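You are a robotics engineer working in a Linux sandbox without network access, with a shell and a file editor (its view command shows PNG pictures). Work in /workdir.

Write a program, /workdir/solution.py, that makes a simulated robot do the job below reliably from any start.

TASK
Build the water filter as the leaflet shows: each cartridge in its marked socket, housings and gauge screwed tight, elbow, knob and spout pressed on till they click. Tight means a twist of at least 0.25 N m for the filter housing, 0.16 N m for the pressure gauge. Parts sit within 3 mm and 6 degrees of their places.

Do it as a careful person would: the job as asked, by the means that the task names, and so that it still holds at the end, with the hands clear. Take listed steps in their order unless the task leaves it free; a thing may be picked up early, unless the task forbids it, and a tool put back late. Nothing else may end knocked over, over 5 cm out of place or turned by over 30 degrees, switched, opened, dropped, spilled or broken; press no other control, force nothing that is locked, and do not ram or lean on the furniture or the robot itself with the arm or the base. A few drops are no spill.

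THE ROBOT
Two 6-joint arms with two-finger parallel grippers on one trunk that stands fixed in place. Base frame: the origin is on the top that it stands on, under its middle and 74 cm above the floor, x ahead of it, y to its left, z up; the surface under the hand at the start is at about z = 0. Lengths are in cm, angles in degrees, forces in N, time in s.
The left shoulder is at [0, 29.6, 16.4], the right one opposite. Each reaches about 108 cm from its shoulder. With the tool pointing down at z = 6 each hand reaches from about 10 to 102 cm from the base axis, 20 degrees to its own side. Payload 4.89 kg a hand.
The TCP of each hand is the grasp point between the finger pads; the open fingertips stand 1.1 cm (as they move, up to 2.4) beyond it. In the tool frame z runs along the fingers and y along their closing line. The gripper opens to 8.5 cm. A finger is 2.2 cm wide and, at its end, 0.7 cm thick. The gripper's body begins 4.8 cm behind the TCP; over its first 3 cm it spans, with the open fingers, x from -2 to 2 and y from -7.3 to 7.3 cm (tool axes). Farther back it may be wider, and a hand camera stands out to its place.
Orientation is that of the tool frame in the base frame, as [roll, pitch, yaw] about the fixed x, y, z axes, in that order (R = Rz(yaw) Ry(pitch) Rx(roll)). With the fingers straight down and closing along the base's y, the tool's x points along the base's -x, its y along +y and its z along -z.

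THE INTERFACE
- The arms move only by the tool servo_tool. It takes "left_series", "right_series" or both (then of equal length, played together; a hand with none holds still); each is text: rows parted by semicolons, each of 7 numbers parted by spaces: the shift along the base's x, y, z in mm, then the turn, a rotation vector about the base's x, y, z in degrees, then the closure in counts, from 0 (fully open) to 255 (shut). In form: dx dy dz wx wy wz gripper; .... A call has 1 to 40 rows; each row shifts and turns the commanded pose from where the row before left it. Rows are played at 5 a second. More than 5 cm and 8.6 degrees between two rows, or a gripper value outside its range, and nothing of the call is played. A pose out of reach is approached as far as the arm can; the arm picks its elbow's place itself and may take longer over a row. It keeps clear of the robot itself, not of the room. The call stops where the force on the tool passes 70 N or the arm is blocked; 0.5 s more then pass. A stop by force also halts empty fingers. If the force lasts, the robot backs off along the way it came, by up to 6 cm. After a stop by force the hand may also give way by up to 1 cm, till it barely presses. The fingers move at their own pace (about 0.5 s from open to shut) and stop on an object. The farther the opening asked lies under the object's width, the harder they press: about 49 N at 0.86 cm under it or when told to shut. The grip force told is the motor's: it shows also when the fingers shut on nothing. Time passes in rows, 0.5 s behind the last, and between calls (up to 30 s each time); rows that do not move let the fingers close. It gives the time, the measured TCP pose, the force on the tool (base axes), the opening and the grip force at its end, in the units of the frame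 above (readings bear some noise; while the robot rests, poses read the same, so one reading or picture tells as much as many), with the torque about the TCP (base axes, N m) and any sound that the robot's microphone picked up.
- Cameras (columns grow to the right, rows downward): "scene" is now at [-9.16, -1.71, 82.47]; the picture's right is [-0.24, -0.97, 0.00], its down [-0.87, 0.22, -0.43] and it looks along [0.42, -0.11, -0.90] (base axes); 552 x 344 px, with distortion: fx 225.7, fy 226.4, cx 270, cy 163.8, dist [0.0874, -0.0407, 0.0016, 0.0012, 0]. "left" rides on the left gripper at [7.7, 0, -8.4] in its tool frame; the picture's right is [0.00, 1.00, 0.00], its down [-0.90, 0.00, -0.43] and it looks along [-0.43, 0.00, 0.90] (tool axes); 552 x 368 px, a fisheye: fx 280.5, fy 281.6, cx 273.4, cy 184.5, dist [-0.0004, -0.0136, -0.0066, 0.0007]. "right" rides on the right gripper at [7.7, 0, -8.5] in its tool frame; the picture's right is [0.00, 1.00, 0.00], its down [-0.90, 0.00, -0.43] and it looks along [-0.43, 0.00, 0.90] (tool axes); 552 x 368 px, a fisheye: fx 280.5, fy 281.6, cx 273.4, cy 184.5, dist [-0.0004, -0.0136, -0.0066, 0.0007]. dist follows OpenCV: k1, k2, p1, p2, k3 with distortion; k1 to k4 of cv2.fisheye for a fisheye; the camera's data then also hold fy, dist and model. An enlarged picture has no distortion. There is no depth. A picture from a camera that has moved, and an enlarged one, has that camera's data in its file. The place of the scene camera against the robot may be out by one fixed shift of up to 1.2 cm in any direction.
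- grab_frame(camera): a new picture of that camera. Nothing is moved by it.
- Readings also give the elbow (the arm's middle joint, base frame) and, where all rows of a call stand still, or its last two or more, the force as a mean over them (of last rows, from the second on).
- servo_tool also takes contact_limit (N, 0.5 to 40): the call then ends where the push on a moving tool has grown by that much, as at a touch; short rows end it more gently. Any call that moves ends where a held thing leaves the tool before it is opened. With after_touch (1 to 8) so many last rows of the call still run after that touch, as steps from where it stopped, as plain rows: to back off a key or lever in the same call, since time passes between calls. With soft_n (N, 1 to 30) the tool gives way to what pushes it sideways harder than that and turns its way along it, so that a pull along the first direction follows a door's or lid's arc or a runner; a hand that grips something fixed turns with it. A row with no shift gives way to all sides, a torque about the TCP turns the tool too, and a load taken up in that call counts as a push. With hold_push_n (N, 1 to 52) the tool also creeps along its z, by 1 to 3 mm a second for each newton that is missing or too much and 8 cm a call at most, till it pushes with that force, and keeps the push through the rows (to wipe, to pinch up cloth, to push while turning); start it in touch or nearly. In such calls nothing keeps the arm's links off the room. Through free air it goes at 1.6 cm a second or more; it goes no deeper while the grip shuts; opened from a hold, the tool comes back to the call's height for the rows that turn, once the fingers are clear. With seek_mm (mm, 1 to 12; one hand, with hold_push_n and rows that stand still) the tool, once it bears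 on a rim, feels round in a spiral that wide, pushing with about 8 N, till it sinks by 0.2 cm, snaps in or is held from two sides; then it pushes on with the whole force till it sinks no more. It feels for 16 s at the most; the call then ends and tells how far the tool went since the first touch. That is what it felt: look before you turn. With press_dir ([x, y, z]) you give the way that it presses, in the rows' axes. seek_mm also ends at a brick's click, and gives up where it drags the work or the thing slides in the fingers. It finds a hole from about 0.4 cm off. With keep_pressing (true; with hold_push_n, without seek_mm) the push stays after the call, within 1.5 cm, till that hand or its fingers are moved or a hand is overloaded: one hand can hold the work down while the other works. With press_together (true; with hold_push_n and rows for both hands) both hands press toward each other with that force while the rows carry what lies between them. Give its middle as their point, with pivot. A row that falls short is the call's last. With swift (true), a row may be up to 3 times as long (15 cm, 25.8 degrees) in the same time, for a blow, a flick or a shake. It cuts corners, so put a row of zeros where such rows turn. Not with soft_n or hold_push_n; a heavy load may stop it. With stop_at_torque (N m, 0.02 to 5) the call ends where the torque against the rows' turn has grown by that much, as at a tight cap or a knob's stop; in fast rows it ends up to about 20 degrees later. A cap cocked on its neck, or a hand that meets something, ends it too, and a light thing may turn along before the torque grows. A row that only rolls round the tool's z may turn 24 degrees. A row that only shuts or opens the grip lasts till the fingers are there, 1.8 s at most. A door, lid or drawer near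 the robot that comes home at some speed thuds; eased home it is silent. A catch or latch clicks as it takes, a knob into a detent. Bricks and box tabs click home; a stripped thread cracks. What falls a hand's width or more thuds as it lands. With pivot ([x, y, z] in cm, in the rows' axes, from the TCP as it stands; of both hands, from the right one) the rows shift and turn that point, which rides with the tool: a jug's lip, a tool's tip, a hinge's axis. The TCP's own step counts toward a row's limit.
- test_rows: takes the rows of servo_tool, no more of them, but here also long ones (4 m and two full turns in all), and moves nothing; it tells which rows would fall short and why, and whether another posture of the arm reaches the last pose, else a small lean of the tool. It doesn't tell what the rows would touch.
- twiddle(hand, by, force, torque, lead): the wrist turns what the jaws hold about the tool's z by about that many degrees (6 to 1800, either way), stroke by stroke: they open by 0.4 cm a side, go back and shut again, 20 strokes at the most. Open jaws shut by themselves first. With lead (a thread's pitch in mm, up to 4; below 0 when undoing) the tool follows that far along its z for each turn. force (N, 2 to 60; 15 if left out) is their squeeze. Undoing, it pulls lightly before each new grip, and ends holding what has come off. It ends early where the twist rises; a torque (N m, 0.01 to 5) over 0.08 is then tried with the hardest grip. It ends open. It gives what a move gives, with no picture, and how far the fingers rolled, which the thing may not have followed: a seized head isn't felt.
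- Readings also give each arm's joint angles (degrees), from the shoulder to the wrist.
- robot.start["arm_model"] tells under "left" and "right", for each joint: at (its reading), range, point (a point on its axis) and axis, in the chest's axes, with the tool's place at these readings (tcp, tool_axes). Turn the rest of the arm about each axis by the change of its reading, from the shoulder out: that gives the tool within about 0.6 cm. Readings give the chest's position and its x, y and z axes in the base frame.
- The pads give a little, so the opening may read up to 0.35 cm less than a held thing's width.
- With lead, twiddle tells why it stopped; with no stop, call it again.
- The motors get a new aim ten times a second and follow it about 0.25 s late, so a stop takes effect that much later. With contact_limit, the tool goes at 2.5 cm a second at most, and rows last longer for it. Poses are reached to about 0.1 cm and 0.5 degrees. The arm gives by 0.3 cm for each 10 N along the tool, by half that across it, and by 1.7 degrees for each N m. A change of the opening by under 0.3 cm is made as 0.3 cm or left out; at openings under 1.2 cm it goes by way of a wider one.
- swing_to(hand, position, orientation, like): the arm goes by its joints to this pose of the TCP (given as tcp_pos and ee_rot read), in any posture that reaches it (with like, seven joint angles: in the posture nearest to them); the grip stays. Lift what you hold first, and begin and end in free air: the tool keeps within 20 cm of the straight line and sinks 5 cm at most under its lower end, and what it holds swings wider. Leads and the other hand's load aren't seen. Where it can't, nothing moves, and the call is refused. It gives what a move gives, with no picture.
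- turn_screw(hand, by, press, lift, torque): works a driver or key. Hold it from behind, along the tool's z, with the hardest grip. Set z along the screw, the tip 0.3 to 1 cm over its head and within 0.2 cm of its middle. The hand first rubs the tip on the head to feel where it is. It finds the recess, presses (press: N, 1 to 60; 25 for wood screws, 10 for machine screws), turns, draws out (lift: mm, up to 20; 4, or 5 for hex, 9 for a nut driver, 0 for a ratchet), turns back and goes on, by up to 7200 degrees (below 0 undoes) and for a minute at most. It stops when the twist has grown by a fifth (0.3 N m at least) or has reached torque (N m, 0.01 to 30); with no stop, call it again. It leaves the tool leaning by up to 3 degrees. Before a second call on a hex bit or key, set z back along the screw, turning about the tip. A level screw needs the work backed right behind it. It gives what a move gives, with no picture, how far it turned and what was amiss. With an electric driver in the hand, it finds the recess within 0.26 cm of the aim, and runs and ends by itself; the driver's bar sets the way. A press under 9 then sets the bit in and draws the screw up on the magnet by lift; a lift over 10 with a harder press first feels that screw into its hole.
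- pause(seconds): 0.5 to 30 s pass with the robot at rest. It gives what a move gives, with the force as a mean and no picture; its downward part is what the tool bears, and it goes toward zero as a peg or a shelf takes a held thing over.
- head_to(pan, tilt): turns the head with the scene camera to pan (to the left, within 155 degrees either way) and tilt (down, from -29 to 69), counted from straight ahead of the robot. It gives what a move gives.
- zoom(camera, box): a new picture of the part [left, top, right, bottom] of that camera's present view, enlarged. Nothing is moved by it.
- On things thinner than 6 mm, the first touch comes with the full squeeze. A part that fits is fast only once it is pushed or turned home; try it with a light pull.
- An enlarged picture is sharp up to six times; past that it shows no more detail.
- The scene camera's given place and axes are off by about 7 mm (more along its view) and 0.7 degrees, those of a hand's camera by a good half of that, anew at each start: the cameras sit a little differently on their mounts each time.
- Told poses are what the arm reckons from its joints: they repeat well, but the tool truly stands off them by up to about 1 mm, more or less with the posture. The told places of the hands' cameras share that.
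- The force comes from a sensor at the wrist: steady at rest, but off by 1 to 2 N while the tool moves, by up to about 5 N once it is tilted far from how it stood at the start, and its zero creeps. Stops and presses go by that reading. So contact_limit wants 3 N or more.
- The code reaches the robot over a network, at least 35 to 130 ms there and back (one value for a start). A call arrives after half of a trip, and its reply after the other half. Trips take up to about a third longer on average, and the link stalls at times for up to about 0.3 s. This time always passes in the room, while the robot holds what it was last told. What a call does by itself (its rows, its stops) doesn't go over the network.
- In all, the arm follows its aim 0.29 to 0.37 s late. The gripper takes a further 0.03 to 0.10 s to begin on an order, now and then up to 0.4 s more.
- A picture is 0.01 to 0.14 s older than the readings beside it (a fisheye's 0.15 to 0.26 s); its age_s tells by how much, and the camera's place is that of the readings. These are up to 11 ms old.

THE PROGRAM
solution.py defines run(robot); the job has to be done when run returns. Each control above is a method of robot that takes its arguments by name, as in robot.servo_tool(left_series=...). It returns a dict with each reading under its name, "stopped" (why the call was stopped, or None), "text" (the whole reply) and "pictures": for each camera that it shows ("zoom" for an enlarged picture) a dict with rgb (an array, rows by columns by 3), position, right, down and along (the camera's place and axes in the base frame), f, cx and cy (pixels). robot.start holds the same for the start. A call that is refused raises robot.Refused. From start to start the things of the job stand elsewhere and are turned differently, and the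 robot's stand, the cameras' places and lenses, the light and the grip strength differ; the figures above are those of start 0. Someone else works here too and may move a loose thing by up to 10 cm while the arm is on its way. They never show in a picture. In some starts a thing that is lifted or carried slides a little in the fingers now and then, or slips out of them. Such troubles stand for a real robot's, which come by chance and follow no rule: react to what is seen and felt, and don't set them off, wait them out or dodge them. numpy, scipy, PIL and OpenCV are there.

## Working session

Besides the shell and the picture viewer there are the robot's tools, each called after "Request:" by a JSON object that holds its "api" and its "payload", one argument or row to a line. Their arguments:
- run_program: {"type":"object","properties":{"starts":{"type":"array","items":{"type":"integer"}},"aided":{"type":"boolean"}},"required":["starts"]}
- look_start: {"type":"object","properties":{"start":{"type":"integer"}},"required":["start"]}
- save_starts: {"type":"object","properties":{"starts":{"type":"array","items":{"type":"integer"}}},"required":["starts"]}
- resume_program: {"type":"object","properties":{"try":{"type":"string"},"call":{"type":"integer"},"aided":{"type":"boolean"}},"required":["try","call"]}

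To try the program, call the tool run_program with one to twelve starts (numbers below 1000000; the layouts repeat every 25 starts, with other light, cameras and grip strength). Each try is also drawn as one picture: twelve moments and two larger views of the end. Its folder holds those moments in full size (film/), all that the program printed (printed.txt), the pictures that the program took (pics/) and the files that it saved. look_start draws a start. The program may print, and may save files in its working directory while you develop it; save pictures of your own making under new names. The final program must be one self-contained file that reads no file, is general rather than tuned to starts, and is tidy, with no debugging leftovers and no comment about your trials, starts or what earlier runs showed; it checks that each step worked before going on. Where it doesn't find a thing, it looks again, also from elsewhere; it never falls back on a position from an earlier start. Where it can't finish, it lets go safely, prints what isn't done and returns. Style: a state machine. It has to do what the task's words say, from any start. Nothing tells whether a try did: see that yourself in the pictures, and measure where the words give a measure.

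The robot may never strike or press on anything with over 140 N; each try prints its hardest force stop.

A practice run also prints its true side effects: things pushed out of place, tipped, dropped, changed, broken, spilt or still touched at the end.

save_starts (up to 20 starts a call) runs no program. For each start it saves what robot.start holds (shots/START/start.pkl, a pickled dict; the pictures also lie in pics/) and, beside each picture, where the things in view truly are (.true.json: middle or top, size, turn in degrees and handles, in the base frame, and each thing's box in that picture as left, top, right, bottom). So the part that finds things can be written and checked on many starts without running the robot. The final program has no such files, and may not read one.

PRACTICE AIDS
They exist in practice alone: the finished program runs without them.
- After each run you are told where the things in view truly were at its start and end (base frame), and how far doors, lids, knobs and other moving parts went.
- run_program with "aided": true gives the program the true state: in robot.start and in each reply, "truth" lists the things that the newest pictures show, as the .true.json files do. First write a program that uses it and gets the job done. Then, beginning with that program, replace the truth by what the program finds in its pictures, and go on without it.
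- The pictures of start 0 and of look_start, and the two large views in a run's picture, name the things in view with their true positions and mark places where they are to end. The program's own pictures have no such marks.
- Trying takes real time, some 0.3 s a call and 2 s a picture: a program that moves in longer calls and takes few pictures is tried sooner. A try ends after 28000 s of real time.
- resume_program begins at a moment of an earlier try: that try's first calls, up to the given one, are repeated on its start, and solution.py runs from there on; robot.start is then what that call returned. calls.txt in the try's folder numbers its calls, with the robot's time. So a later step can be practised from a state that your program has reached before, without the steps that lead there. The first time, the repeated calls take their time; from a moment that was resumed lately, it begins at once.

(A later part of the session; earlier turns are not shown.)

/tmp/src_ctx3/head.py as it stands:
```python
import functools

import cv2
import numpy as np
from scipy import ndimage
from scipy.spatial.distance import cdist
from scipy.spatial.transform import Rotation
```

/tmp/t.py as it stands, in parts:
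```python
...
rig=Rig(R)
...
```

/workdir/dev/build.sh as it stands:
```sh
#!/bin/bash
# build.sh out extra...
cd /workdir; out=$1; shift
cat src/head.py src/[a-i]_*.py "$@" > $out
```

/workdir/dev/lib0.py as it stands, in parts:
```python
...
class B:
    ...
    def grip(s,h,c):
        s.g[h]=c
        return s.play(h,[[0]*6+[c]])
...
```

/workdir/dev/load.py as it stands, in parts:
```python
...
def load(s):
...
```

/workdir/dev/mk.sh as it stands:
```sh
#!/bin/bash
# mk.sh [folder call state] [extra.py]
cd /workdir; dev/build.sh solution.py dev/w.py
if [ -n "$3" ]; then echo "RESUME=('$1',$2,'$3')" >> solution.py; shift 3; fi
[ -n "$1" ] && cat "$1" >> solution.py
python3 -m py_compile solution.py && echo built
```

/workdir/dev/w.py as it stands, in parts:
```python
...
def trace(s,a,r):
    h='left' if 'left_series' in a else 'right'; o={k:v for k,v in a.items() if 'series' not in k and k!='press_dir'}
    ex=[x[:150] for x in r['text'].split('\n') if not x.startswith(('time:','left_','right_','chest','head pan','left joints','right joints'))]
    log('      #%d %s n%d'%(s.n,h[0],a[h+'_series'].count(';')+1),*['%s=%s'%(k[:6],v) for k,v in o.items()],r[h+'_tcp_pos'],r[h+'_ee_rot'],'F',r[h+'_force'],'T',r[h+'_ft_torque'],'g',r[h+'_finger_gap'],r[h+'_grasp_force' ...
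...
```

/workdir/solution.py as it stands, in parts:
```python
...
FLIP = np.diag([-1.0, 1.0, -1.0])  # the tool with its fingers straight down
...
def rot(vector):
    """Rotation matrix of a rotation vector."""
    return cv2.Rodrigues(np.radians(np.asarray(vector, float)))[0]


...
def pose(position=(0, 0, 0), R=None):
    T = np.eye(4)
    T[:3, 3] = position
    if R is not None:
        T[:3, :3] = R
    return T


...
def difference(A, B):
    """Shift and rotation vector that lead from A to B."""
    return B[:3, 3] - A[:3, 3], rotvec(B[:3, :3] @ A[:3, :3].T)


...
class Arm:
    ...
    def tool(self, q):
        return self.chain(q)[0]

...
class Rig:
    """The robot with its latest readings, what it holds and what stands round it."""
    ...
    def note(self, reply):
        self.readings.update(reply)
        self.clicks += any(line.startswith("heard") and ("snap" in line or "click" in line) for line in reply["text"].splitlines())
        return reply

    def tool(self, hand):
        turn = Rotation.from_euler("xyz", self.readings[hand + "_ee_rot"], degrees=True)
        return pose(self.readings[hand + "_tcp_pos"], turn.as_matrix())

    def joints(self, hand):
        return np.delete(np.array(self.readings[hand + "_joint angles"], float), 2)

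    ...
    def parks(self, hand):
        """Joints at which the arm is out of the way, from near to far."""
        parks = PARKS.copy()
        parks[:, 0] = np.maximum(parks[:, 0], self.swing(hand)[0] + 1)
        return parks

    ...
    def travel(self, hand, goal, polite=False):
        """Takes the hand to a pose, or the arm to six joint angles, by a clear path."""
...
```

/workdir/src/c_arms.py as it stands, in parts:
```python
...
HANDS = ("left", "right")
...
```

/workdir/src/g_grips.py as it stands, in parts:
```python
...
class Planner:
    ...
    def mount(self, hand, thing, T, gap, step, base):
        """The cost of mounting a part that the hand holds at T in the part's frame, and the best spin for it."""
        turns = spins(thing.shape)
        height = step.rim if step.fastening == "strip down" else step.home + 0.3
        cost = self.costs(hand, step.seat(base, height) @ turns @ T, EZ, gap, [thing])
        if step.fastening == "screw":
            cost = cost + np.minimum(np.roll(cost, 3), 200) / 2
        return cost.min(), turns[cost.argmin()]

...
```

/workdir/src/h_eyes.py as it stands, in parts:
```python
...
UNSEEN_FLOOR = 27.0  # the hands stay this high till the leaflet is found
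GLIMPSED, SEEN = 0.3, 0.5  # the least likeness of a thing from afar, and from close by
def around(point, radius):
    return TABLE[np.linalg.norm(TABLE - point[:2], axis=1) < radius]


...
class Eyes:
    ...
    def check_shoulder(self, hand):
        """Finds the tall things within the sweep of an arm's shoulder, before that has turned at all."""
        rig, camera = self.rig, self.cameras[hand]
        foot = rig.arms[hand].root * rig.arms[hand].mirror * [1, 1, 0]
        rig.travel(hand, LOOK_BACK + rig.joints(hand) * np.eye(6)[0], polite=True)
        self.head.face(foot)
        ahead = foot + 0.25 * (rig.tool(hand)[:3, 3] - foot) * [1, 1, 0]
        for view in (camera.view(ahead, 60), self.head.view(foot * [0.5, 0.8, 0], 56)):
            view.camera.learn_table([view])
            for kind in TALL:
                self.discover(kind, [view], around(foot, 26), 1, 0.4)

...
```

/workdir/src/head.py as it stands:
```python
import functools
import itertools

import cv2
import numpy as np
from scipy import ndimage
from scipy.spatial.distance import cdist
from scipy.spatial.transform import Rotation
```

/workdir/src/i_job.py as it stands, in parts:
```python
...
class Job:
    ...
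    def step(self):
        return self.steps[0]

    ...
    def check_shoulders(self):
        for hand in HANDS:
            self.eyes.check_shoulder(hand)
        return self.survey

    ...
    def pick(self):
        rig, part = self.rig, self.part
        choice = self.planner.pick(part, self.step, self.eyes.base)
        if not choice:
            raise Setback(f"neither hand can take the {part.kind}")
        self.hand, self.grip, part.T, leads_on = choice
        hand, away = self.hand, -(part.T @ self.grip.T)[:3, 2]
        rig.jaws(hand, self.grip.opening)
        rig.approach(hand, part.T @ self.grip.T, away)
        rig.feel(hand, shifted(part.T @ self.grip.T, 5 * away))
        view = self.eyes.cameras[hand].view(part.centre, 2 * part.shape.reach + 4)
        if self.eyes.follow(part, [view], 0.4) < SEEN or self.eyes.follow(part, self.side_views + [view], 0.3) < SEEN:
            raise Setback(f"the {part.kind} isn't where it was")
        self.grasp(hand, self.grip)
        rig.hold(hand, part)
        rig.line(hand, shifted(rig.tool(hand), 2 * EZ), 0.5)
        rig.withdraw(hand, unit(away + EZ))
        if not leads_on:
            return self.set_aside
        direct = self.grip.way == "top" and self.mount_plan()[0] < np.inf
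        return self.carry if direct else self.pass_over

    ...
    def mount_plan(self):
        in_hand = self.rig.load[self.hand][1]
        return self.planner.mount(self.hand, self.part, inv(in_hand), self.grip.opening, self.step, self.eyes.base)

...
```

```bash
cd /workdir && for d in runs/02[123]_*; do echo $d $(stat -c '%w' $d | cut -c12-19) $(stat -c '%y' $d/calls.txt | cut -c12-19) $(tail -1 $d/calls.txt); done; ls -la --time-style=full-iso runs/023_start13 | head -30 | cut -c24-120; df -h /workdir | tail -1; du -sh runs
```

```text
runs/021_start0 01:32:58 00:00:00 112 211.1 s zoom
runs/022_start1 01:40:14 00:00:00 114 239.0 s zoom
runs/022_start12 01:37:51 00:00:00 111 217.6 s zoom
runs/022_start13 01:37:52 00:00:00 111 214.6 s zoom
runs/022_start14 01:38:16 00:00:00 111 208.8 s zoom
runs/022_start18 01:38:15 00:00:00 111 210.0 s zoom
runs/022_start2 01:37:54 00:00:00 91 232.4 s zoom
runs/022_start20 01:38:36 00:00:00 110 204.9 s zoom
runs/022_start21 01:38:16 00:00:00 111 198.8 s zoom
runs/022_start3 01:38:36 00:00:00 111 216.9 s zoom
runs/022_start7 01:38:16 00:00:00 111 227.7 s zoom
runs/022_start9 01:37:52 00:00:00 110 204.0 s zoom
runs/023_start13 02:56:46 00:00:00 96 305.2 s servo_tool

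nt    4096 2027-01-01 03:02:25.003718024 +0000 .
nt    4096 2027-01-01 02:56:46.867707569 +0000 ..
nt    1832 1970-01-01 00:00:00.000000000 +0000 calls.txt
nt    4096 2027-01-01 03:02:24.963718023 +0000 film
nt 1695778 1970-01-01 00:00:00.000000000 +0000 film.png
nt   10812 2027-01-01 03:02:05.745990862 +0000 log.txt
nt    4096 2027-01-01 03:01:54.182003602 +0000 pics
nt      99 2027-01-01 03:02:05.745990862 +0000 printed.txt
nt  109935 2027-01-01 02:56:46.873611180 +0000 solution.py
nt  197443 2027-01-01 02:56:48.831707630 +0000 state_0_check_shoulders.pkl
nt  197276 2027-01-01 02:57:03.177548805 +0000 state_10_survey.pkl
nt  201857 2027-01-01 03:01:16.179715896 +0000 state_82_locate.pkl
nt  202782 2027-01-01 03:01:16.178106385 +0000 state_82_next_step.pkl
nt  201971 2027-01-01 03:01:41.982544212 +0000 state_85_pick.pkl
nt  203585 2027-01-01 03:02:05.743717428 +0000 state_96_failed.pkl
nt  203617 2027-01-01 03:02:05.724398250 +0000 state_96_pass_over.pkl
nt  203585 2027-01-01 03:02:05.745990862 +0000 state_96_recover.pkl
nt  317327 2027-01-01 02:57:03.177548805 +0000 view_10_312.pkl
nt  303667 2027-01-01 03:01:15.817457956 +0000 view_13_616.pkl
nt  300819 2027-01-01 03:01:15.828998066 +0000 view_15_984.pkl
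nt  351367 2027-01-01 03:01:15.841043746 +0000 view_17_848.pkl
nt  440290 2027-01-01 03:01:15.851368608 +0000 view_21_688.pkl
nt  334272 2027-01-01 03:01:15.863366918 +0000 view_24_536.pkl
nt  319084 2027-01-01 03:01:15.874874988 +0000 view_26_744.pkl
nt  393159 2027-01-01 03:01:15.886679488 +0000 view_28_464.pkl
nt  392142 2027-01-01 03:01:15.899009698 +0000 view_30_224.pkl
nt  354901 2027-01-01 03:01:15.913107756 +0000 view_32_544.pkl
nt  380284 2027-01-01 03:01:15.925624276 +0000 view_34_440.pkl
nt  432362 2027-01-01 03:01:15.935569907 +0000 view_37_664.pkl
/dev/vda        252G  2.3G   79G   3% /
798M	runs
```

```bash
cd /workdir && python3 - <<'E'
import re
p='src/g_grips.py'; s=open(p).read()
s=s.replace('height = step.rim if step.fastening == "strip down" else step.home + 0.3','height = (step.rim if step.fastening == "strip down" else step.home) + 0.4')
open(p,'w').write(s)
p='src/i_job.py'; s=open(p).read()
s=s.replace('''        direct = self.grip.way == "top" and self.mount_plan()[0] < np.inf
''','''        direct = self.grip.way == "top" and self.mount_plan()[0] < np.inf
''')
s=s.replace('''        for hand in HANDS:
            self.eyes.check_shoulder(hand)
''','''        self.rig.floor = UNSEEN_FLOOR
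        for hand in HANDS:
            self.eyes.check_shoulder(hand)
''')
open(p,'w').write(s)
p='src/h_eyes.py'; s=open(p).read()
s=s.replace("around(foot, 26), 1, 0.4)","around(foot, 26), 1, GLIMPSED)")
open(p,'w').write(s)
E
sed -i "s/ex=\[x\[:150\]/ex=[x.replace(' the force on the tool changed by as much as was asked; the commanded pose now lies on the row\\\\'s line, as far along as',' touch')[:170]/" dev/w.py; grep -n "ex=\[" dev/w.py | cut -c1-200; dev/mk.sh 023 85 pick
```

```text
22:    ex=[x.replace(' the force on the tool changed by as much as was asked; the commanded pose now lies on the row\'s line, as far along as',' touch')[:170] for x in r['text'].split('\n') if not x.s
built
```

Request:
{"api": "resume_program", "payload": {
  "try": "023_start13",
  "call": 85,
  "aided": true
}}

```text
start 13: the program ran to its end; ended at 388 s after 60 calls; force stops 0; side effects: none; picture: runs/024_start13/film.png
truly, at the start (base frame, cm): filter base middle [35.9, -4.1, 2.7], turned -90.0 degrees; rubber gasket middle [33.8, 33.5, 1.8], turned -99.0 degrees; sediment cartridge middle [47.0, 8.6, 5.0], turned -65.0 degrees; rubber gasket middle [32.4, 25.1, 1.8], turned -99.0 degrees; carbon cartridge middle [23.0, 21.0, 5.0], turned 150.0 degrees; rubber gasket middle [31.0, 16.7, 1.8], turned -99.0 degrees; mineral cartridge middle [47.2, -13.4, 5.0], turned -80.0 degrees; mesh strainer middle [19.7, -12.3, 1.3], turned -30.0 degrees; filter housing middle [40.9, -28.1, 2.9], turned -20.0 degrees; filter housing middle [40.2, -43.1, 2.9], turned -137.0 degrees; inlet elbow middle [31.3, -34.4, 0.9], turned -80.0 degrees; pressure gauge middle [22.1, -4.8, 1.5], turned -22.0 degrees; tap knob middle [43.5, -55.2, 1.4], turned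 19.0 degrees; swan-neck spout middle [24.4, -24.4, 1.5], turned -33.0 degrees; water filter leaflet middle [67.2, -14.6, 13.3], turned -98.0 degrees; gasket rest middle [32.4, 25.1, 0.8], turned -99.0 degrees
truly, at the end (base frame, cm): filter base middle [35.9, -4.1, 2.7], turned -90.0 degrees; rubber gasket middle [33.8, 33.5, 1.8], turned -99.0 degrees; sediment cartridge middle [47.0, 8.6, 5.0], turned -65.0 degrees; rubber gasket middle [32.4, 24.8, 1.8], turned -100.0 degrees; carbon cartridge middle [23.0, 21.0, 5.0], turned 150.0 degrees; rubber gasket middle [38.7, 4.3, 3.3], turned 11.0 degrees; mineral cartridge middle [47.2, -13.4, 5.0], turned -80.0 degrees; mesh strainer middle [19.7, -12.3, 1.3], turned -30.0 degrees; filter housing middle [40.9, -28.1, 2.9], turned -20.0 degrees; filter housing middle [9.5, -29.2, 2.9], turned -179.0 degrees; filter housing middle [40.2, -43.1, 2.9], turned -137.0 degrees; inlet elbow middle [31.3, -34.4, 0.9], turned -80.0 degrees; pressure gauge middle [22.1, -4.8, 1.5], turned -22.0 degrees; tap knob middle [43.5, -55.2, 1.4], turned 19.0 degrees; swan-neck spout middle [24.4, -24.4, 1.5], turned -33.0 degrees; gasket rest middle [32.4, 25.1, 0.8], turned -99.0 degrees
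  in pick #145
setback: the gasket slipped out of the right hand
end #145 t388 cpu9 left 13
```

```bash
cd /workdir; cut -c1-260 runs/024_start13/log.txt | sed -n '12,200p'
```

```text
      #94 r n1 [32.6, 14.68, 3.9] [179.9, -0.1, -140.1] F [-0.4, -0.3, 1.1] T [0.03, -0.04, -0.01] g 0.68 16.4 
      #95 r n5 [32.65, 14.74, 5.88] [179.9, 0.0, -140.1] F [-0.7, 0.4, -0.8] T [-0.04, -0.1, -0.02] g 0.68 16.9 
      #96 r n6 [32.67, 14.72, 14.92] [179.9, -0.1, -140.0] F [-0.8, 0.5, -0.1] T [-0.08, -0.12, -0.01] g 0.68 16.9 
CARRY #96 t305 cpu3 gasket
      #97 r n16 [40.01, 6.52, 14.83] [179.9, -0.1, -30.6] F [-1.4, -0.3, -0.3] T [0.04, -0.18, -0.01] g 0.68 17.0 
      #98 l n27 [43.6, 12.61, 16.25] [179.9, 47.4, 59.7] F [-1.0, -1.3, -0.2] T [0.14, -0.03, 0.0] g 8.53 0.0 
AIM #98 t316 cpu4 gasket
    anchor #100 0.66 moved [-0.07 -0.05 -0.  ] [-0.   0.   0.2] nudges ['[-0.04  0.01 -0.01]', '[ 0.05 -0.04  0.11]'] err [-0.1  -0.07 -0.07]
    weigh_up #100 0.46 views 2 in-hand change [ 0.03 -0.05 -0.07] [-0.1 -0.5 -0. ] foot [38.71  4.32 12.49] err [0.01 0.02 0.04]
      #101 r n1 [39.97, 6.37, 14.84] [-179.7, -0.5, -30.7] F [-0.4, 0.2, 0.1] T [-0.02, -0.05, -0.02] g 0.68 17.5 
      #102 r n15 contac=5.0 [39.75, 6.34, 7.85] [179.9, -0.9, -30.7] F [-1.2, -0.4, 0.8] T [0.08, -0.17, 0.01] g 0.68 16.9 
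      #103 r n1 [39.9, 6.52, 7.73] [179.8, -0.1, -30.7] F [-0.4, -0.2, 0.9] T [0.04, -0.06, 0.0] g 0.68 17.4 
      #104 r n1 [39.96, 6.41, 7.86] [179.9, -0.8, -30.7] F [-0.3, 0.7, -0.1] T [-0.07, -0.03, -0.02] g 0.68 16.9 
      #105 r n1 [39.85, 6.37, 7.85] [-179.8, -0.5, -30.7] F [-0.3, 0.0, 0.1] T [0.03, -0.03, -0.01] g 0.68 17.3 
    anchor #107 0.61 moved [-0.02 -0.   -0.  ] [-0.  0. -0.] nudges ['[-0.05  0.01 -0.01]', '[ 0.05 -0.03  0.07]'] err [-0.12 -0.07 -0.07]
    weigh_up #107 0.51 views 2 in-hand change [-0.07  0.    0.02] [-0.9 -1.2 -0. ] foot [38.51  4.21  5.48] err [-0.08  0.01  0.03]
      #108 r n1 [39.8, 6.46, 7.5] [-179.3, -1.5, -30.7] F [-0.9, 0.1, 0.5] T [0.01, -0.13, 0.0] g 0.68 17.4 
      #109 r n1 [39.93, 6.4, 7.5] [-179.2, -2.2, -30.7] F [0.1, -0.2, 0.4] T [0.03, 0.02, -0.01] g 0.68 17.0 
      #110 r n1 [39.85, 6.37, 7.52] [-179.3, -1.5, -30.7] F [-0.9, -0.3, 0.1] T [0.05, -0.12, -0.02] g 0.68 16.8 
INSERT #110 t328 cpu6 gasket
      #111 r n20 contac=3.5 [39.86, 6.36, 6.83] [-179.3, -1.4, -30.7] F [-0.2, -0.4, 1.4] T [0.07, -0.03, -0.01] g 0.68 16.5 ['stopped in row 8 (right hand): touch the tool got']
      #112 r n1 [39.85, 6.36, 6.83] [-178.9, -1.8, -30.7] F [-0.5, 0.4, 0.6] T [-0.06, -0.08, 0.0] g 1.67 0.1 
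STRIP_DOWN #112 t331 cpu6 gasket
      #113 r n3 [39.8, 6.34, 9.49] [-178.9, -1.8, -30.7] F [-0.4, -0.4, 0.8] T [0.07, -0.05, -0.02] g 1.67 0.1 
      #114 r n1 [39.81, 6.34, 9.49] [-178.9, -1.8, -30.7] F [-0.4, -0.6, 0.6] T [0.09, -0.05, -0.01] g 5.08 0.0 
      #115 r n13 [38.52, 4.23, 7.76] [179.9, 0.0, -119.9] F [0.2, -0.3, 0.9] T [0.05, 0.03, -0.01] g 5.08 0.0 
      #116 r n1 [38.63, 4.2, 7.77] [179.9, 0.0, -119.8] F [0.1, 0.1, 0.8] T [-0.01, 0.03, -0.02] g 5.08 0.1 
      #117 r n1 [38.6, 4.27, 7.87] [179.9, 0.0, -120.2] F [0.3, -0.4, 0.5] T [0.06, 0.04, -0.02] g 5.08 0.0 
      #118 r n1 [38.67, 4.17, 7.86] [179.9, 0.0, -119.8] F [-0.1, -0.2, -0.7] T [0.04, -0.01, 0.0] g 5.08 0.0 
      #119 r n14 contac=12 [38.49, 4.13, 5.52] [-179.8, 0.3, -119.8] F [-2.8, -2.5, 10.2] T [-0.01, -0.08, -0.02] g 5.13 2.1 
      #120 r n1 [38.42, 4.14, 5.53] [-179.8, 0.3, -119.7] F [-0.6, -0.8, 1.2] T [0.14, -0.2, 0.01] g 5.13 0.6 
      #121 r n3 [38.66, 4.21, 8.09] [180.0, 0.0, -120.2] F [-0.4, 0.5, 0.4] T [-0.06, -0.07, -0.01] g 5.08 0.1 
      #122 r n1 [38.65, 4.21, 8.07] [180.0, 0.0, -120.2] F [-0.3, 0.3, 0.6] T [-0.03, -0.04, -0.01] g 5.08 0.0 
      #123 r n14 [38.55, 4.31, 7.85] [-179.8, 0.0, -30.0] F [-0.9, -0.5, 0.8] T [0.08, -0.13, 0.0] g 5.08 0.1 
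      #124 r n1 [38.6, 4.21, 7.71] [-179.8, 0.0, -30.0] F [-1.0, -0.5, 0.6] T [0.06, -0.12, 0.0] g 5.08 0.1 
      #125 r n1 [38.54, 4.32, 7.91] [179.5, -0.1, -30.0] F [-1.2, -0.7, 0.5] T [0.11, -0.16, -0.01] g 5.08 0.1 
      #126 r n1 [38.56, 4.2, 7.8] [-179.8, 0.0, -30.0] F [-0.4, -0.2, 0.2] T [0.04, -0.05, -0.01] g 5.08 0.1 
      #127 r n13 contac=12 [38.64, 4.19, 5.52] [-179.8, -0.1, -30.0] F [-1.9, -2.0, 7.7] T [0.07, 0.02, -0.02] g 5.13 1.5 
      #128 r n1 [38.63, 4.18, 5.53] [-179.8, -0.1, -30.0] F [1.2, -0.4, 3.6] T [0.06, -0.04, 0.01] g 5.13 0.4 
      #129 r n1 [38.62, 4.18, 5.54] [-179.9, 0.0, -30.0] F [-0.4, -0.8, 1.3] T [0.13, -0.02, -0.02] g 5.08 0.4 
      #130 r n3 [38.54, 4.23, 8.16] [-179.8, -0.1, -30.0] F [-0.9, -0.2, -0.2] T [0.04, -0.12, -0.03] g 5.08 0.0 
INSPECT #130 t359 cpu7 gasket
      #131 r n2 [38.55, 4.22, 9.42] [-179.8, 0.0, -30.0] F [-0.7, -0.4, -0.1] T [0.08, -0.07, -0.03] g 5.08 0.0 
      #132 r n4 [38.51, 4.2, 14.4] [-179.8, 0.0, -30.0] F [-0.9, 0.4, 0.1] T [-0.05, -0.13, -0.04] g 5.08 0.1 
NEXT_STEP #132 t361 cpu7 gasket
LOCATE #132 t361 cpu7 gasket
      #133 l n6 [38.01, 24.55, 15.74] [-159.5, 15.2, 65.4] F [0.7, -1.4, 0.3] T [0.22, 0.09, -0.14] g 8.53 0.1 
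    follow #134 gasket 0.63 views 1 at [32.39 25.18  1.75] moved [ 0.01  0.18 -0.24] [-0.5  2.2 -0.1] err [-0.01  0.08 -0.05]
PICK #134 t363 cpu7 gasket
    pick #134 right top lean 0 on True
      #135 r n1 [38.51, 4.21, 14.38] [-179.8, 0.0, -30.0] F [-0.9, 0.1, 0.2] T [-0.01, -0.12, -0.04] g 1.59 0.0 
      #136 l n27 [34.02, 80.02, 38.01] [-179.8, 0.2, -109.9] F [0.4, -0.2, -0.2] T [0.08, 0.09, -0.03] g 8.53 0.1 
      #137 r n6 [31.31, 22.86, 14.95] [179.9, 0.1, -25.7] F [0.0, -0.2, 0.1] T [0.04, 0.0, -0.01] g 1.59 0.0 
      #138 r n12 contac=5.0 [31.31, 22.81, 9.0] [180.0, 0.2, -25.2] F [-0.6, -0.4, 1.0] T [0.08, -0.08, -0.01] g 1.59 0.1 
    follow #139 gasket 0.67 views 1 at [32.47 25.08  1.76] moved [ 0.08 -0.1   0.01] [0.  0.1 2.7] err [ 0.07 -0.02 -0.04]
    follow #139 gasket 0.67 views 2 at [32.37 25.16  1.73] moved [-0.1   0.08 -0.03] [ 0.1 -0.3  5.8] err [-0.03  0.06 -0.07]
      #140 r n4 [31.66, 22.63, 7.47] [-180.0, -0.5, -17.0] F [-0.2, -0.8, 0.0] T [0.14, -0.01, -0.02] g 1.59 0.0 
      #141 r n7 contac=4 [31.54, 22.67, 4.94] [-179.7, -0.2, -16.6] F [-0.9, 0.3, 0.9] T [-0.03, -0.13, -0.01] g 1.59 0.1 
      #142 r n13 contac=3.5 [31.65, 22.63, 3.9] [-179.7, -0.2, -16.6] F [-1.1, -0.6, 1.3] T [0.07, -0.11, -0.01] g 1.59 0.5 ['stopped in row 13 (right hand): touch the tool got']
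      #143 r n1 [31.65, 22.62, 3.91] [-179.7, -0.2, -16.6] F [-0.9, -0.7, 1.2] T [0.09, -0.11, -0.02] g 0.68 12.6 
      #144 r n5 [31.64, 22.61, 5.9] [-179.7, -0.2, -16.6] F [0.1, -0.5, 0.5] T [0.1, 0.01, -0.03] g 0.68 13.3 
      #145 r n6 [31.65, 22.61, 13.67] [-179.5, -0.2, -16.6] F [-0.9, 0.0, 0.0] T [0.02, -0.13, -0.02] g 0.41 0.0 ['stopped in row 6 (right hand): the held thing left the tool; the commanded pose is now the measured one']
  !! Setback('the gasket slipped out of the right hand') [('pick', 1757), ('withdraw', 892), ('line', 668), ('play', 659)]
RECOVER #145 t388 cpu9 gasket
```

View /workdir/runs/024_start13/film.png

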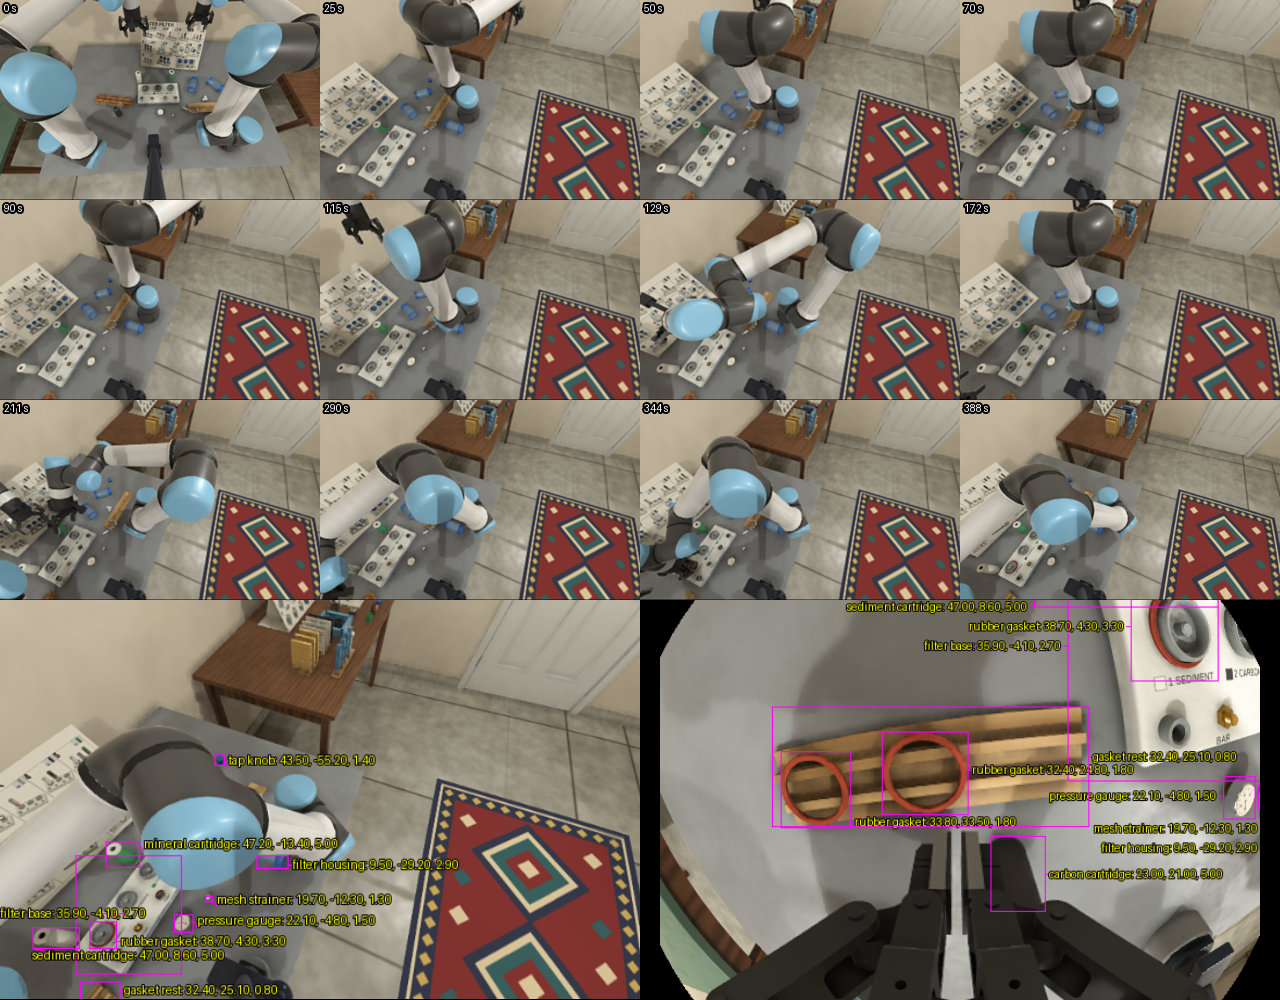

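```bash
cd /workdir && cat > dev/x5.py <<'E'

def run(robot):
    np.set_printoptions(suppress=True,precision=2,linewidth=200)
    rig=Rig(robot); h='right'; f=open('log.txt','w')
    rig.travel('left',rig.parks('left')[0],polite=True)
    rig.floor=20
    rig.travel(h,pose([38,-6,32],rot([0,0,150])@FLIP))
    C=rig.tool(h); rng=np.random.default_rng(0)
    def go(d,n=1,zeros=0,**o):
        nonlocal C
        d=np.array(d,float); q0=rig.joints(h)
        rows=[' '.join('%.3f'%v for v in (*d[:3]*10/n,*d[3:]/n))+' 0']*n+['0 0 0 0 0 0 0']*zeros
        rig.note(robot.servo_tool(right_series=';'.join(rows),**o)); C=pose(C[:3,3]+d[:3],rot(d[3:])@C[:3,:3])
        a,b=difference(C,rig.tool(h)); print(d,n,zeros,o or '','e',a,b.round(1),'dq',(rig.joints(h)-q0).round(1),file=f,flush=True)
    for k in range(2): go([0]*6)
    for k in range(4): go([.03,0,0,0,0,0])
    for k in range(4): go([-.03,0,0,0,0,0])
    for k in range(2): go([0,.1,0,0,0,0]); go([0,-.1,0,0,0,0])
    for k in range(2): go([0,.1,0,0,0,0],1,4); go([0,-.1,0,0,0,0],1,4)
    for k in range(4): go([0,0,-1,0,0,0],3)
    for k in range(4): go([0,0,1,0,0,0],3)
    for k in range(4): go([0,0,-.5,0,0,0],5,contact_limit=4)
    for k in range(3): go([0,0,0,0,0,.3])
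    for k in range(3): go([0,0,0,0,0,-.3])
    for k in range(3): go([0,0,0,.3,0,0])
    for k in range(3): go([0,0,0,-.3,0,0])
E
dev/build.sh solution.py dev/x5.py && echo ok
```

```text
ok
```

Request:
{"api": "run_program", "payload": {
  "starts": [13],
  "aided": true
}}

```text
start 13: the program ran to its end; ended at 56 s after 44 calls; force stops 0; side effects: none; picture: runs/025_start13/film.png
truly, at the start (base frame, cm): filter base middle [35.9, -4.1, 2.7], turned -90.0 degrees; rubber gasket middle [33.8, 33.5, 1.8], turned -99.0 degrees; sediment cartridge middle [47.0, 8.6, 5.0], turned -65.0 degrees; rubber gasket middle [32.4, 25.1, 1.8], turned -99.0 degrees; carbon cartridge middle [23.0, 21.0, 5.0], turned 150.0 degrees; rubber gasket middle [31.0, 16.7, 1.8], turned -99.0 degrees; mineral cartridge middle [47.2, -13.4, 5.0], turned -80.0 degrees; mesh strainer middle [19.7, -12.3, 1.3], turned -30.0 degrees; filter housing middle [40.9, -28.1, 2.9], turned -20.0 degrees; filter housing middle [40.2, -43.1, 2.9], turned -137.0 degrees; inlet elbow middle [31.3, -34.4, 0.9], turned -80.0 degrees; pressure gauge middle [22.1, -4.8, 1.5], turned -22.0 degrees; tap knob middle [43.5, -55.2, 1.4], turned 19.0 degrees; swan-neck spout middle [24.4, -24.4, 1.5], turned -33.0 degrees; water filter leaflet middle [67.2, -14.6, 13.3], turned -98.0 degrees; gasket rest middle [32.4, 25.1, 0.8], turned -99.0 degrees
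truly, at the end (base frame, cm): filter base middle [35.9, -4.1, 2.7], turned -90.0 degrees; rubber gasket middle [33.8, 33.5, 1.8], turned -99.0 degrees; sediment cartridge middle [47.0, 8.6, 5.0], turned -65.0 degrees; rubber gasket middle [32.4, 25.1, 1.8], turned -99.0 degrees; carbon cartridge middle [23.0, 21.0, 5.0], turned 150.0 degrees; rubber gasket middle [31.0, 16.7, 1.8], turned -99.0 degrees; mineral cartridge middle [47.2, -13.4, 5.0], turned -80.0 degrees; mesh strainer middle [19.7, -12.3, 1.3], turned -30.0 degrees; filter housing middle [40.9, -28.1, 2.9], turned -20.0 degrees; filter housing middle [9.5, -29.2, 2.9], turned -179.0 degrees; filter housing middle [40.2, -43.1, 2.9], turned -137.0 degrees; inlet elbow middle [31.3, -34.4, 0.9], turned -80.0 degrees; pressure gauge middle [22.1, -4.8, 1.5], turned -22.0 degrees; tap knob middle [43.5, -55.2, 1.4], turned 19.0 degrees; swan-neck spout middle [24.4, -24.4, 1.5], turned -33.0 degrees; water filter leaflet middle [67.2, -14.6, 13.3], turned -98.0 degrees
```

```bash
cd /workdir && cat runs/025*/log.txt | sed 's/  */ /g; s/0\. /0 /g'
```

```text
[0 0 0 0 0 0.] 1 0 e [ 0.04 -0.04 -0.04] [ 0 -0 -0.1] dq [-0.1 0 0.1 0 0 0 ]
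[0 0 0 0 0 0.] 1 0 e [ 0.04 -0.04 -0.04] [ 0 -0 -0.1] dq [0 0 0 0 0 0.]
[0.03 0 0 0 0 0 ] 1 0 e [ 0.01 -0.04 -0.04] [ 0 -0 -0.1] dq [0 0 0 0 0 0.]
[0.03 0 0 0 0 0 ] 1 0 e [ 0.08 -0.06 -0.06] [ 0 -0 -0.1] dq [-0.1 0.1 -0.1 0 0 -0.1]
[0.03 0 0 0 0 0 ] 1 0 e [ 0.05 -0.06 -0.05] [ 0 -0 -0.1] dq [0 0 0 0 0 0.]
[0.03 0 0 0 0 0 ] 1 0 e [ 0.02 -0.06 -0.06] [ 0 -0 -0.1] dq [0 0 0 0 0 0.]
[-0.03 0 0 0 0 0 ] 1 0 e [ 0.05 -0.06 -0.06] [ 0 -0 -0.1] dq [0 0 0 0 0 0.]
[-0.03 0 0 0 0 0 ] 1 0 e [ 0.08 -0.06 -0.05] [ 0 -0 -0.1] dq [0 0 0 0 0 0.]
[-0.03 0 0 0 0 0 ] 1 0 e [ 0.11 -0.06 -0.06] [ 0 -0 -0.1] dq [0 0 0 0 0 0.]
[-0.03 0 0 0 0 0 ] 1 0 e [ 0.03 -0.04 -0.06] [ 0 -0 -0.1] dq [ 0.1 -0.1 0.1 0 0 0.1]
[0 0.1 0 0 0 0 ] 1 0 e [ 0.03 -0.05 -0.03] [ 0 -0 -0.1] dq [ 0.1 0.1 -0.1 0 0 0.1]
[ 0 -0.1 0 0 0 0 ] 1 0 e [ 0.02 -0.04 -0.04] [ 0 -0 -0.1] dq [-0.1 -0.1 0.1 0 0 -0.1]
[0 0.1 0 0 0 0 ] 1 0 e [ 0.05 -0.02 -0.05] [ 0 -0 -0.1] dq [ 0.1 0.1 -0.1 0 0 0.1]
[ 0 -0.1 0 0 0 0 ] 1 0 e [ 0.01 -0.04 -0.05] [ 0 -0 -0.1] dq [-0.1 -0.1 0.1 0 0 -0.1]
[0 0.1 0 0 0 0 ] 1 4 e [ 0.03 -0.04 -0.05] [ 0 -0 -0.1] dq [ 0.1 0.1 -0.1 0 0 0.1]
[ 0 -0.1 0 0 0 0 ] 1 4 e [ 0.02 -0.04 -0.03] [ 0 -0 -0.1] dq [-0.1 -0.1 0.1 0 0 -0.1]
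[0 0.1 0 0 0 0 ] 1 4 e [ 0.02 -0.03 -0.06] [ 0 -0 -0.1] dq [ 0.1 0.1 -0.1 0 0 0.1]
[ 0 -0.1 0 0 0 0 ] 1 4 e [ 0.01 -0.03 -0.05] [ 0 -0 -0.1] dq [-0.1 -0.1 0.1 0 0 -0.1]
[ 0 0 -1. 0 0 0.] 3 0 e [ 0.03 -0.01 -0.03] [ 0 -0 -0.1] dq [0 0.1 1.3 1.4 0 0 ]
[ 0 0 -1. 0 0 0.] 3 0 e [ 0.01 -0.03 -0.01] [ 0 -0 -0.1] dq [0 0.2 1.3 1.5 0 0 ]
[ 0 0 -1. 0 0 0.] 3 0 e [ 0.03 -0.01 0.02] [ 0 -0 -0.1] dq [0 0.1 1.3 1.5 0 0 ]
[ 0 0 -1. 0 0 0.] 3 0 e [ 0.02 -0.03 0.04] [ 0 -0 -0.1] dq [0 0.2 1.2 1.4 0 0 ]
[0 0 1. 0 0 0.] 3 0 e [ 0.02 -0.03 -0.02] [ 0 -0 -0.1] dq [ 0 -0.2 -1.1 -1.4 0 0 ]
[0 0 1. 0 0 0.] 3 0 e [ 0.12 -0.05 0 ] [ 0 -0 -0.1] dq [-0.1 -0.1 -1.4 -1.5 0 -0.1]
[0 0 1. 0 0 0.] 3 0 e [ 0.07 -0.04 0.02] [ 0 -0 -0.1] dq [ 0 -0.2 -1.4 -1.5 0 0.1]
[0 0 1. 0 0 0.] 3 0 e [ 0.06 -0.04 -0.04] [ 0 -0 -0.1] dq [ 0.1 -0.1 -1.3 -1.4 0 0 ]
[ 0 0 -0.5 0 0 0 ] 5 0 {'contact_limit': 4} e [ 0.06 -0.05 -0.01] [ 0 -0 -0.1] dq [0 0.1 0.7 0.7 0 0 ]
[ 0 0 -0.5 0 0 0 ] 5 0 {'contact_limit': 4} e [ 0.07 -0.05 -0.04] [ 0 -0 -0.1] dq [0 0 0.7 0.8 0 0 ]
[ 0 0 -0.5 0 0 0 ] 5 0 {'contact_limit': 4} e [ 0.08 -0.02 -0.01] [ 0 -0 -0.1] dq [0 0.1 0.6 0.7 0 0 ]
[ 0 0 -0.5 0 0 0 ] 5 0 {'contact_limit': 4} e [ 0.08 -0.03 0 ] [ 0 -0 -0.1] dq [0 0.1 0.6 0.7 0 0 ]
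[0 0 0 0 0 0.3] 1 0 e [ 0.08 -0.03 0.01] [ 0 -0 -0.4] dq [0 0 0 0 0 0.]
[0 0 0 0 0 0.3] 1 0 e [ 0.08 -0.03 0 ] [-0 -0 -0.2] dq [ 0 0 0.1 0 0 -0.5]
[0 0 0 0 0 0.3] 1 0 e [ 0.08 -0.03 0 ] [-0 -0 -0.] dq [ 0 0 0 0 0 -0.5]
[ 0 0 0 0 0 -0.3] 1 0 e [ 0.08 -0.03 -0.01] [-0 -0 -0.2] dq [0 0 0 0 0 0.5]
[ 0 0 0 0 0 -0.3] 1 0 e [ 0.08 -0.03 -0.01] [-0 -0 0.1] dq [0 0 0 0 0 0.]
[ 0 0 0 0 0 -0.3] 1 0 e [ 0.08 -0.03 -0.01] [-0 -0 -0.1] dq [0 0 0 0 0 0.5]
[0 0 0 0.3 0 0 ] 1 0 e [ 0.09 -0.04 -0.01] [ 0.2 0.1 -0.1] dq [-0.3 -0.2 0.3 0.3 -0.4 -0.2]
[0 0 0 0.3 0 0 ] 1 0 e [ 0.08 -0.04 -0.01] [-0.1 0.1 -0.1] dq [0 0 0 0 0 0.]
[0 0 0 0.3 0 0 ] 1 0 e [ 0.09 -0.05 -0.01] [ 0.1 -0 -0.1] dq [-0.2 -0.3 0.3 0.4 -0.4 -0.3]
[ 0 0 0 -0.3 0 0 ] 1 0 e [ 0.08 -0.05 -0.02] [ 0.4 -0 -0.1] dq [0 0 0 0 0 0.]
[ 0 0 0 -0.3 0 0 ] 1 0 e [ 0.08 -0.03 -0.03] [ 0.2 0.1 -0.1] dq [ 0.2 0.3 -0.3 -0.4 0.4 0.3]
[ 0 0 0 -0.3 0 0 ] 1 0 e [ 0.08 -0.04 -0.02] [ 0.5 0.1 -0.1] dq [0 0 0 0 0 0.]
```

```bash
cd /workdir && python3 - <<'E'
import json,glob
for s in range(25):
    d={}
    for f in glob.glob(f'shots/{s}/pics/*.true.json'):
        j=json.load(open(f)); L=j if isinstance(j,list) else j.get('things',j)
        for t in L: d[(t['name'],tuple(t.get('centre') or t.get('middle')))]=t
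    o=[]
    for n in('water filter leaflet','filter base'):
        o+=['%s %s'%(k[1][:2],t.get('turn_deg',t.get('turn',t.get('yaw')))) for k,t in d.items() if k[0]==n] or ['-']
    parts=[k[1] for k in d if k[0] not in('water filter leaflet',)]
    print(s,*o,'x %.0f..%.0f y %.0f..%.0f'%(min(p[0] for p in parts),max(p[0] for p in parts),min(p[1] for p in parts),max(p[1] for p in parts)))
print(t)
E
grep -n "leaflet" runs/023_start13/log.txt | cut -c1-200
```

```text
0 (67.7, -19.6) -89.0 (41.3, -20.4) 81.0 x 13..51 y -69..27
1 (66.2, 19.3) -98.0 (35.6, 16.1) -10.0 x 9..52 y -37..55
2 - (26.1, 1.3) 5.0 x -0..47 y -50..47
3 (63.1, -5.5) -80.0 (22.7, -1.9) 168.0 x 12..46 y -36..39
4 (67.8, -5.6) -88.0 (35.8, -6.8) -90.0 x 9..52 y -45..28
5 (67.7, 1.1) -101.0 (43.5, 11.7) 83.0 x 12..52 y -51..56
6 (62.9, 6.7) -87.0 (34.8, 3.1) -134.0 x 16..57 y -47..48
7 (56.9, 8.6) -90.0 (34.1, 7.8) 98.0 x 4..56 y -56..39
8 (64.6, 1.1) -90.0 (32.3, -3.8) -88.0 x 15..59 y -60..33
9 (64.7, 4.5) -71.0 (28.0, -6.0) -160.0 x 18..56 y -50..44
10 (64.4, -14.5) -89.0 (31.0, -6.7) -89.0 x 7..52 y -59..31
11 (62.1, -13.5) -84.0 (30.7, -6.5) -91.0 x 3..53 y -60..46
12 (66.3, -15.3) -90.0 (35.4, -3.4) -178.0 x 8..54 y -52..36
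13 (67.2, -14.6) -98.0 (35.9, -4.1) -90.0 x 20..47 y -55..34
14 (60.0, -8.7) -86.0 (29.9, -17.3) -90.0 x -4..46 y -67..21
15 (65.4, 0.8) -90.0 (40.1, -5.5) -96.0 x 19..49 y -58..32
16 (63.0, -0.7) -101.0 (34.8, 9.3) -91.0 x 6..55 y -54..50
17 (66.3, 7.6) -100.0 (35.5, 13.0) -90.0 x 14..53 y -26..55
18 (63.0, -8.5) -83.0 (28.6, -11.6) -91.0 x 2..45 y -53..29
19 (66.8, 9.9) -87.0 (34.0, 2.6) -93.0 x 12..51 y -34..40
20 (68.1, -3.3) -81.0 (29.5, -6.9) 5.0 x 12..56 y -61..33
21 (67.8, -7.0) -89.0 (30.4, -5.7) -79.0 x 11..50 y -57..34
22 (65.4, -0.1) -84.0 (36.2, -5.7) -91.0 x 11..52 y -61..30
23 (67.7, -2.6) -90.0 (23.7, 1.1) 169.0 x 17..51 y -55..42
24 (60.0, 18.9) -90.0 (28.8, 8.7) -88.0 x 3..51 y -33..57
{'name': 'water filter leaflet', 'centre': [60.0, 18.9, 13.3], 'size': [42.0, 19.3, 26.5], 'yaw': -90.0, 'tilt': 0, 'foot_top_z': [0.0, 26.5], 'box': [-31, 229, 150, 422]}
50:    find leaflet ['0.38 [ 67.5 -14.4  13.2]', '0.33 [ 66.7 -15.   13.2]', '0.31 [ 66.2 -18.8  13.2]'] 4s
67:    find leaflet ['0.32 [ 66.8 -15.   13.2]', '0.29 [ 76.  -31.   13.2]', '0.27 [ 66.9 -17.4  13.2]'] 3s
```

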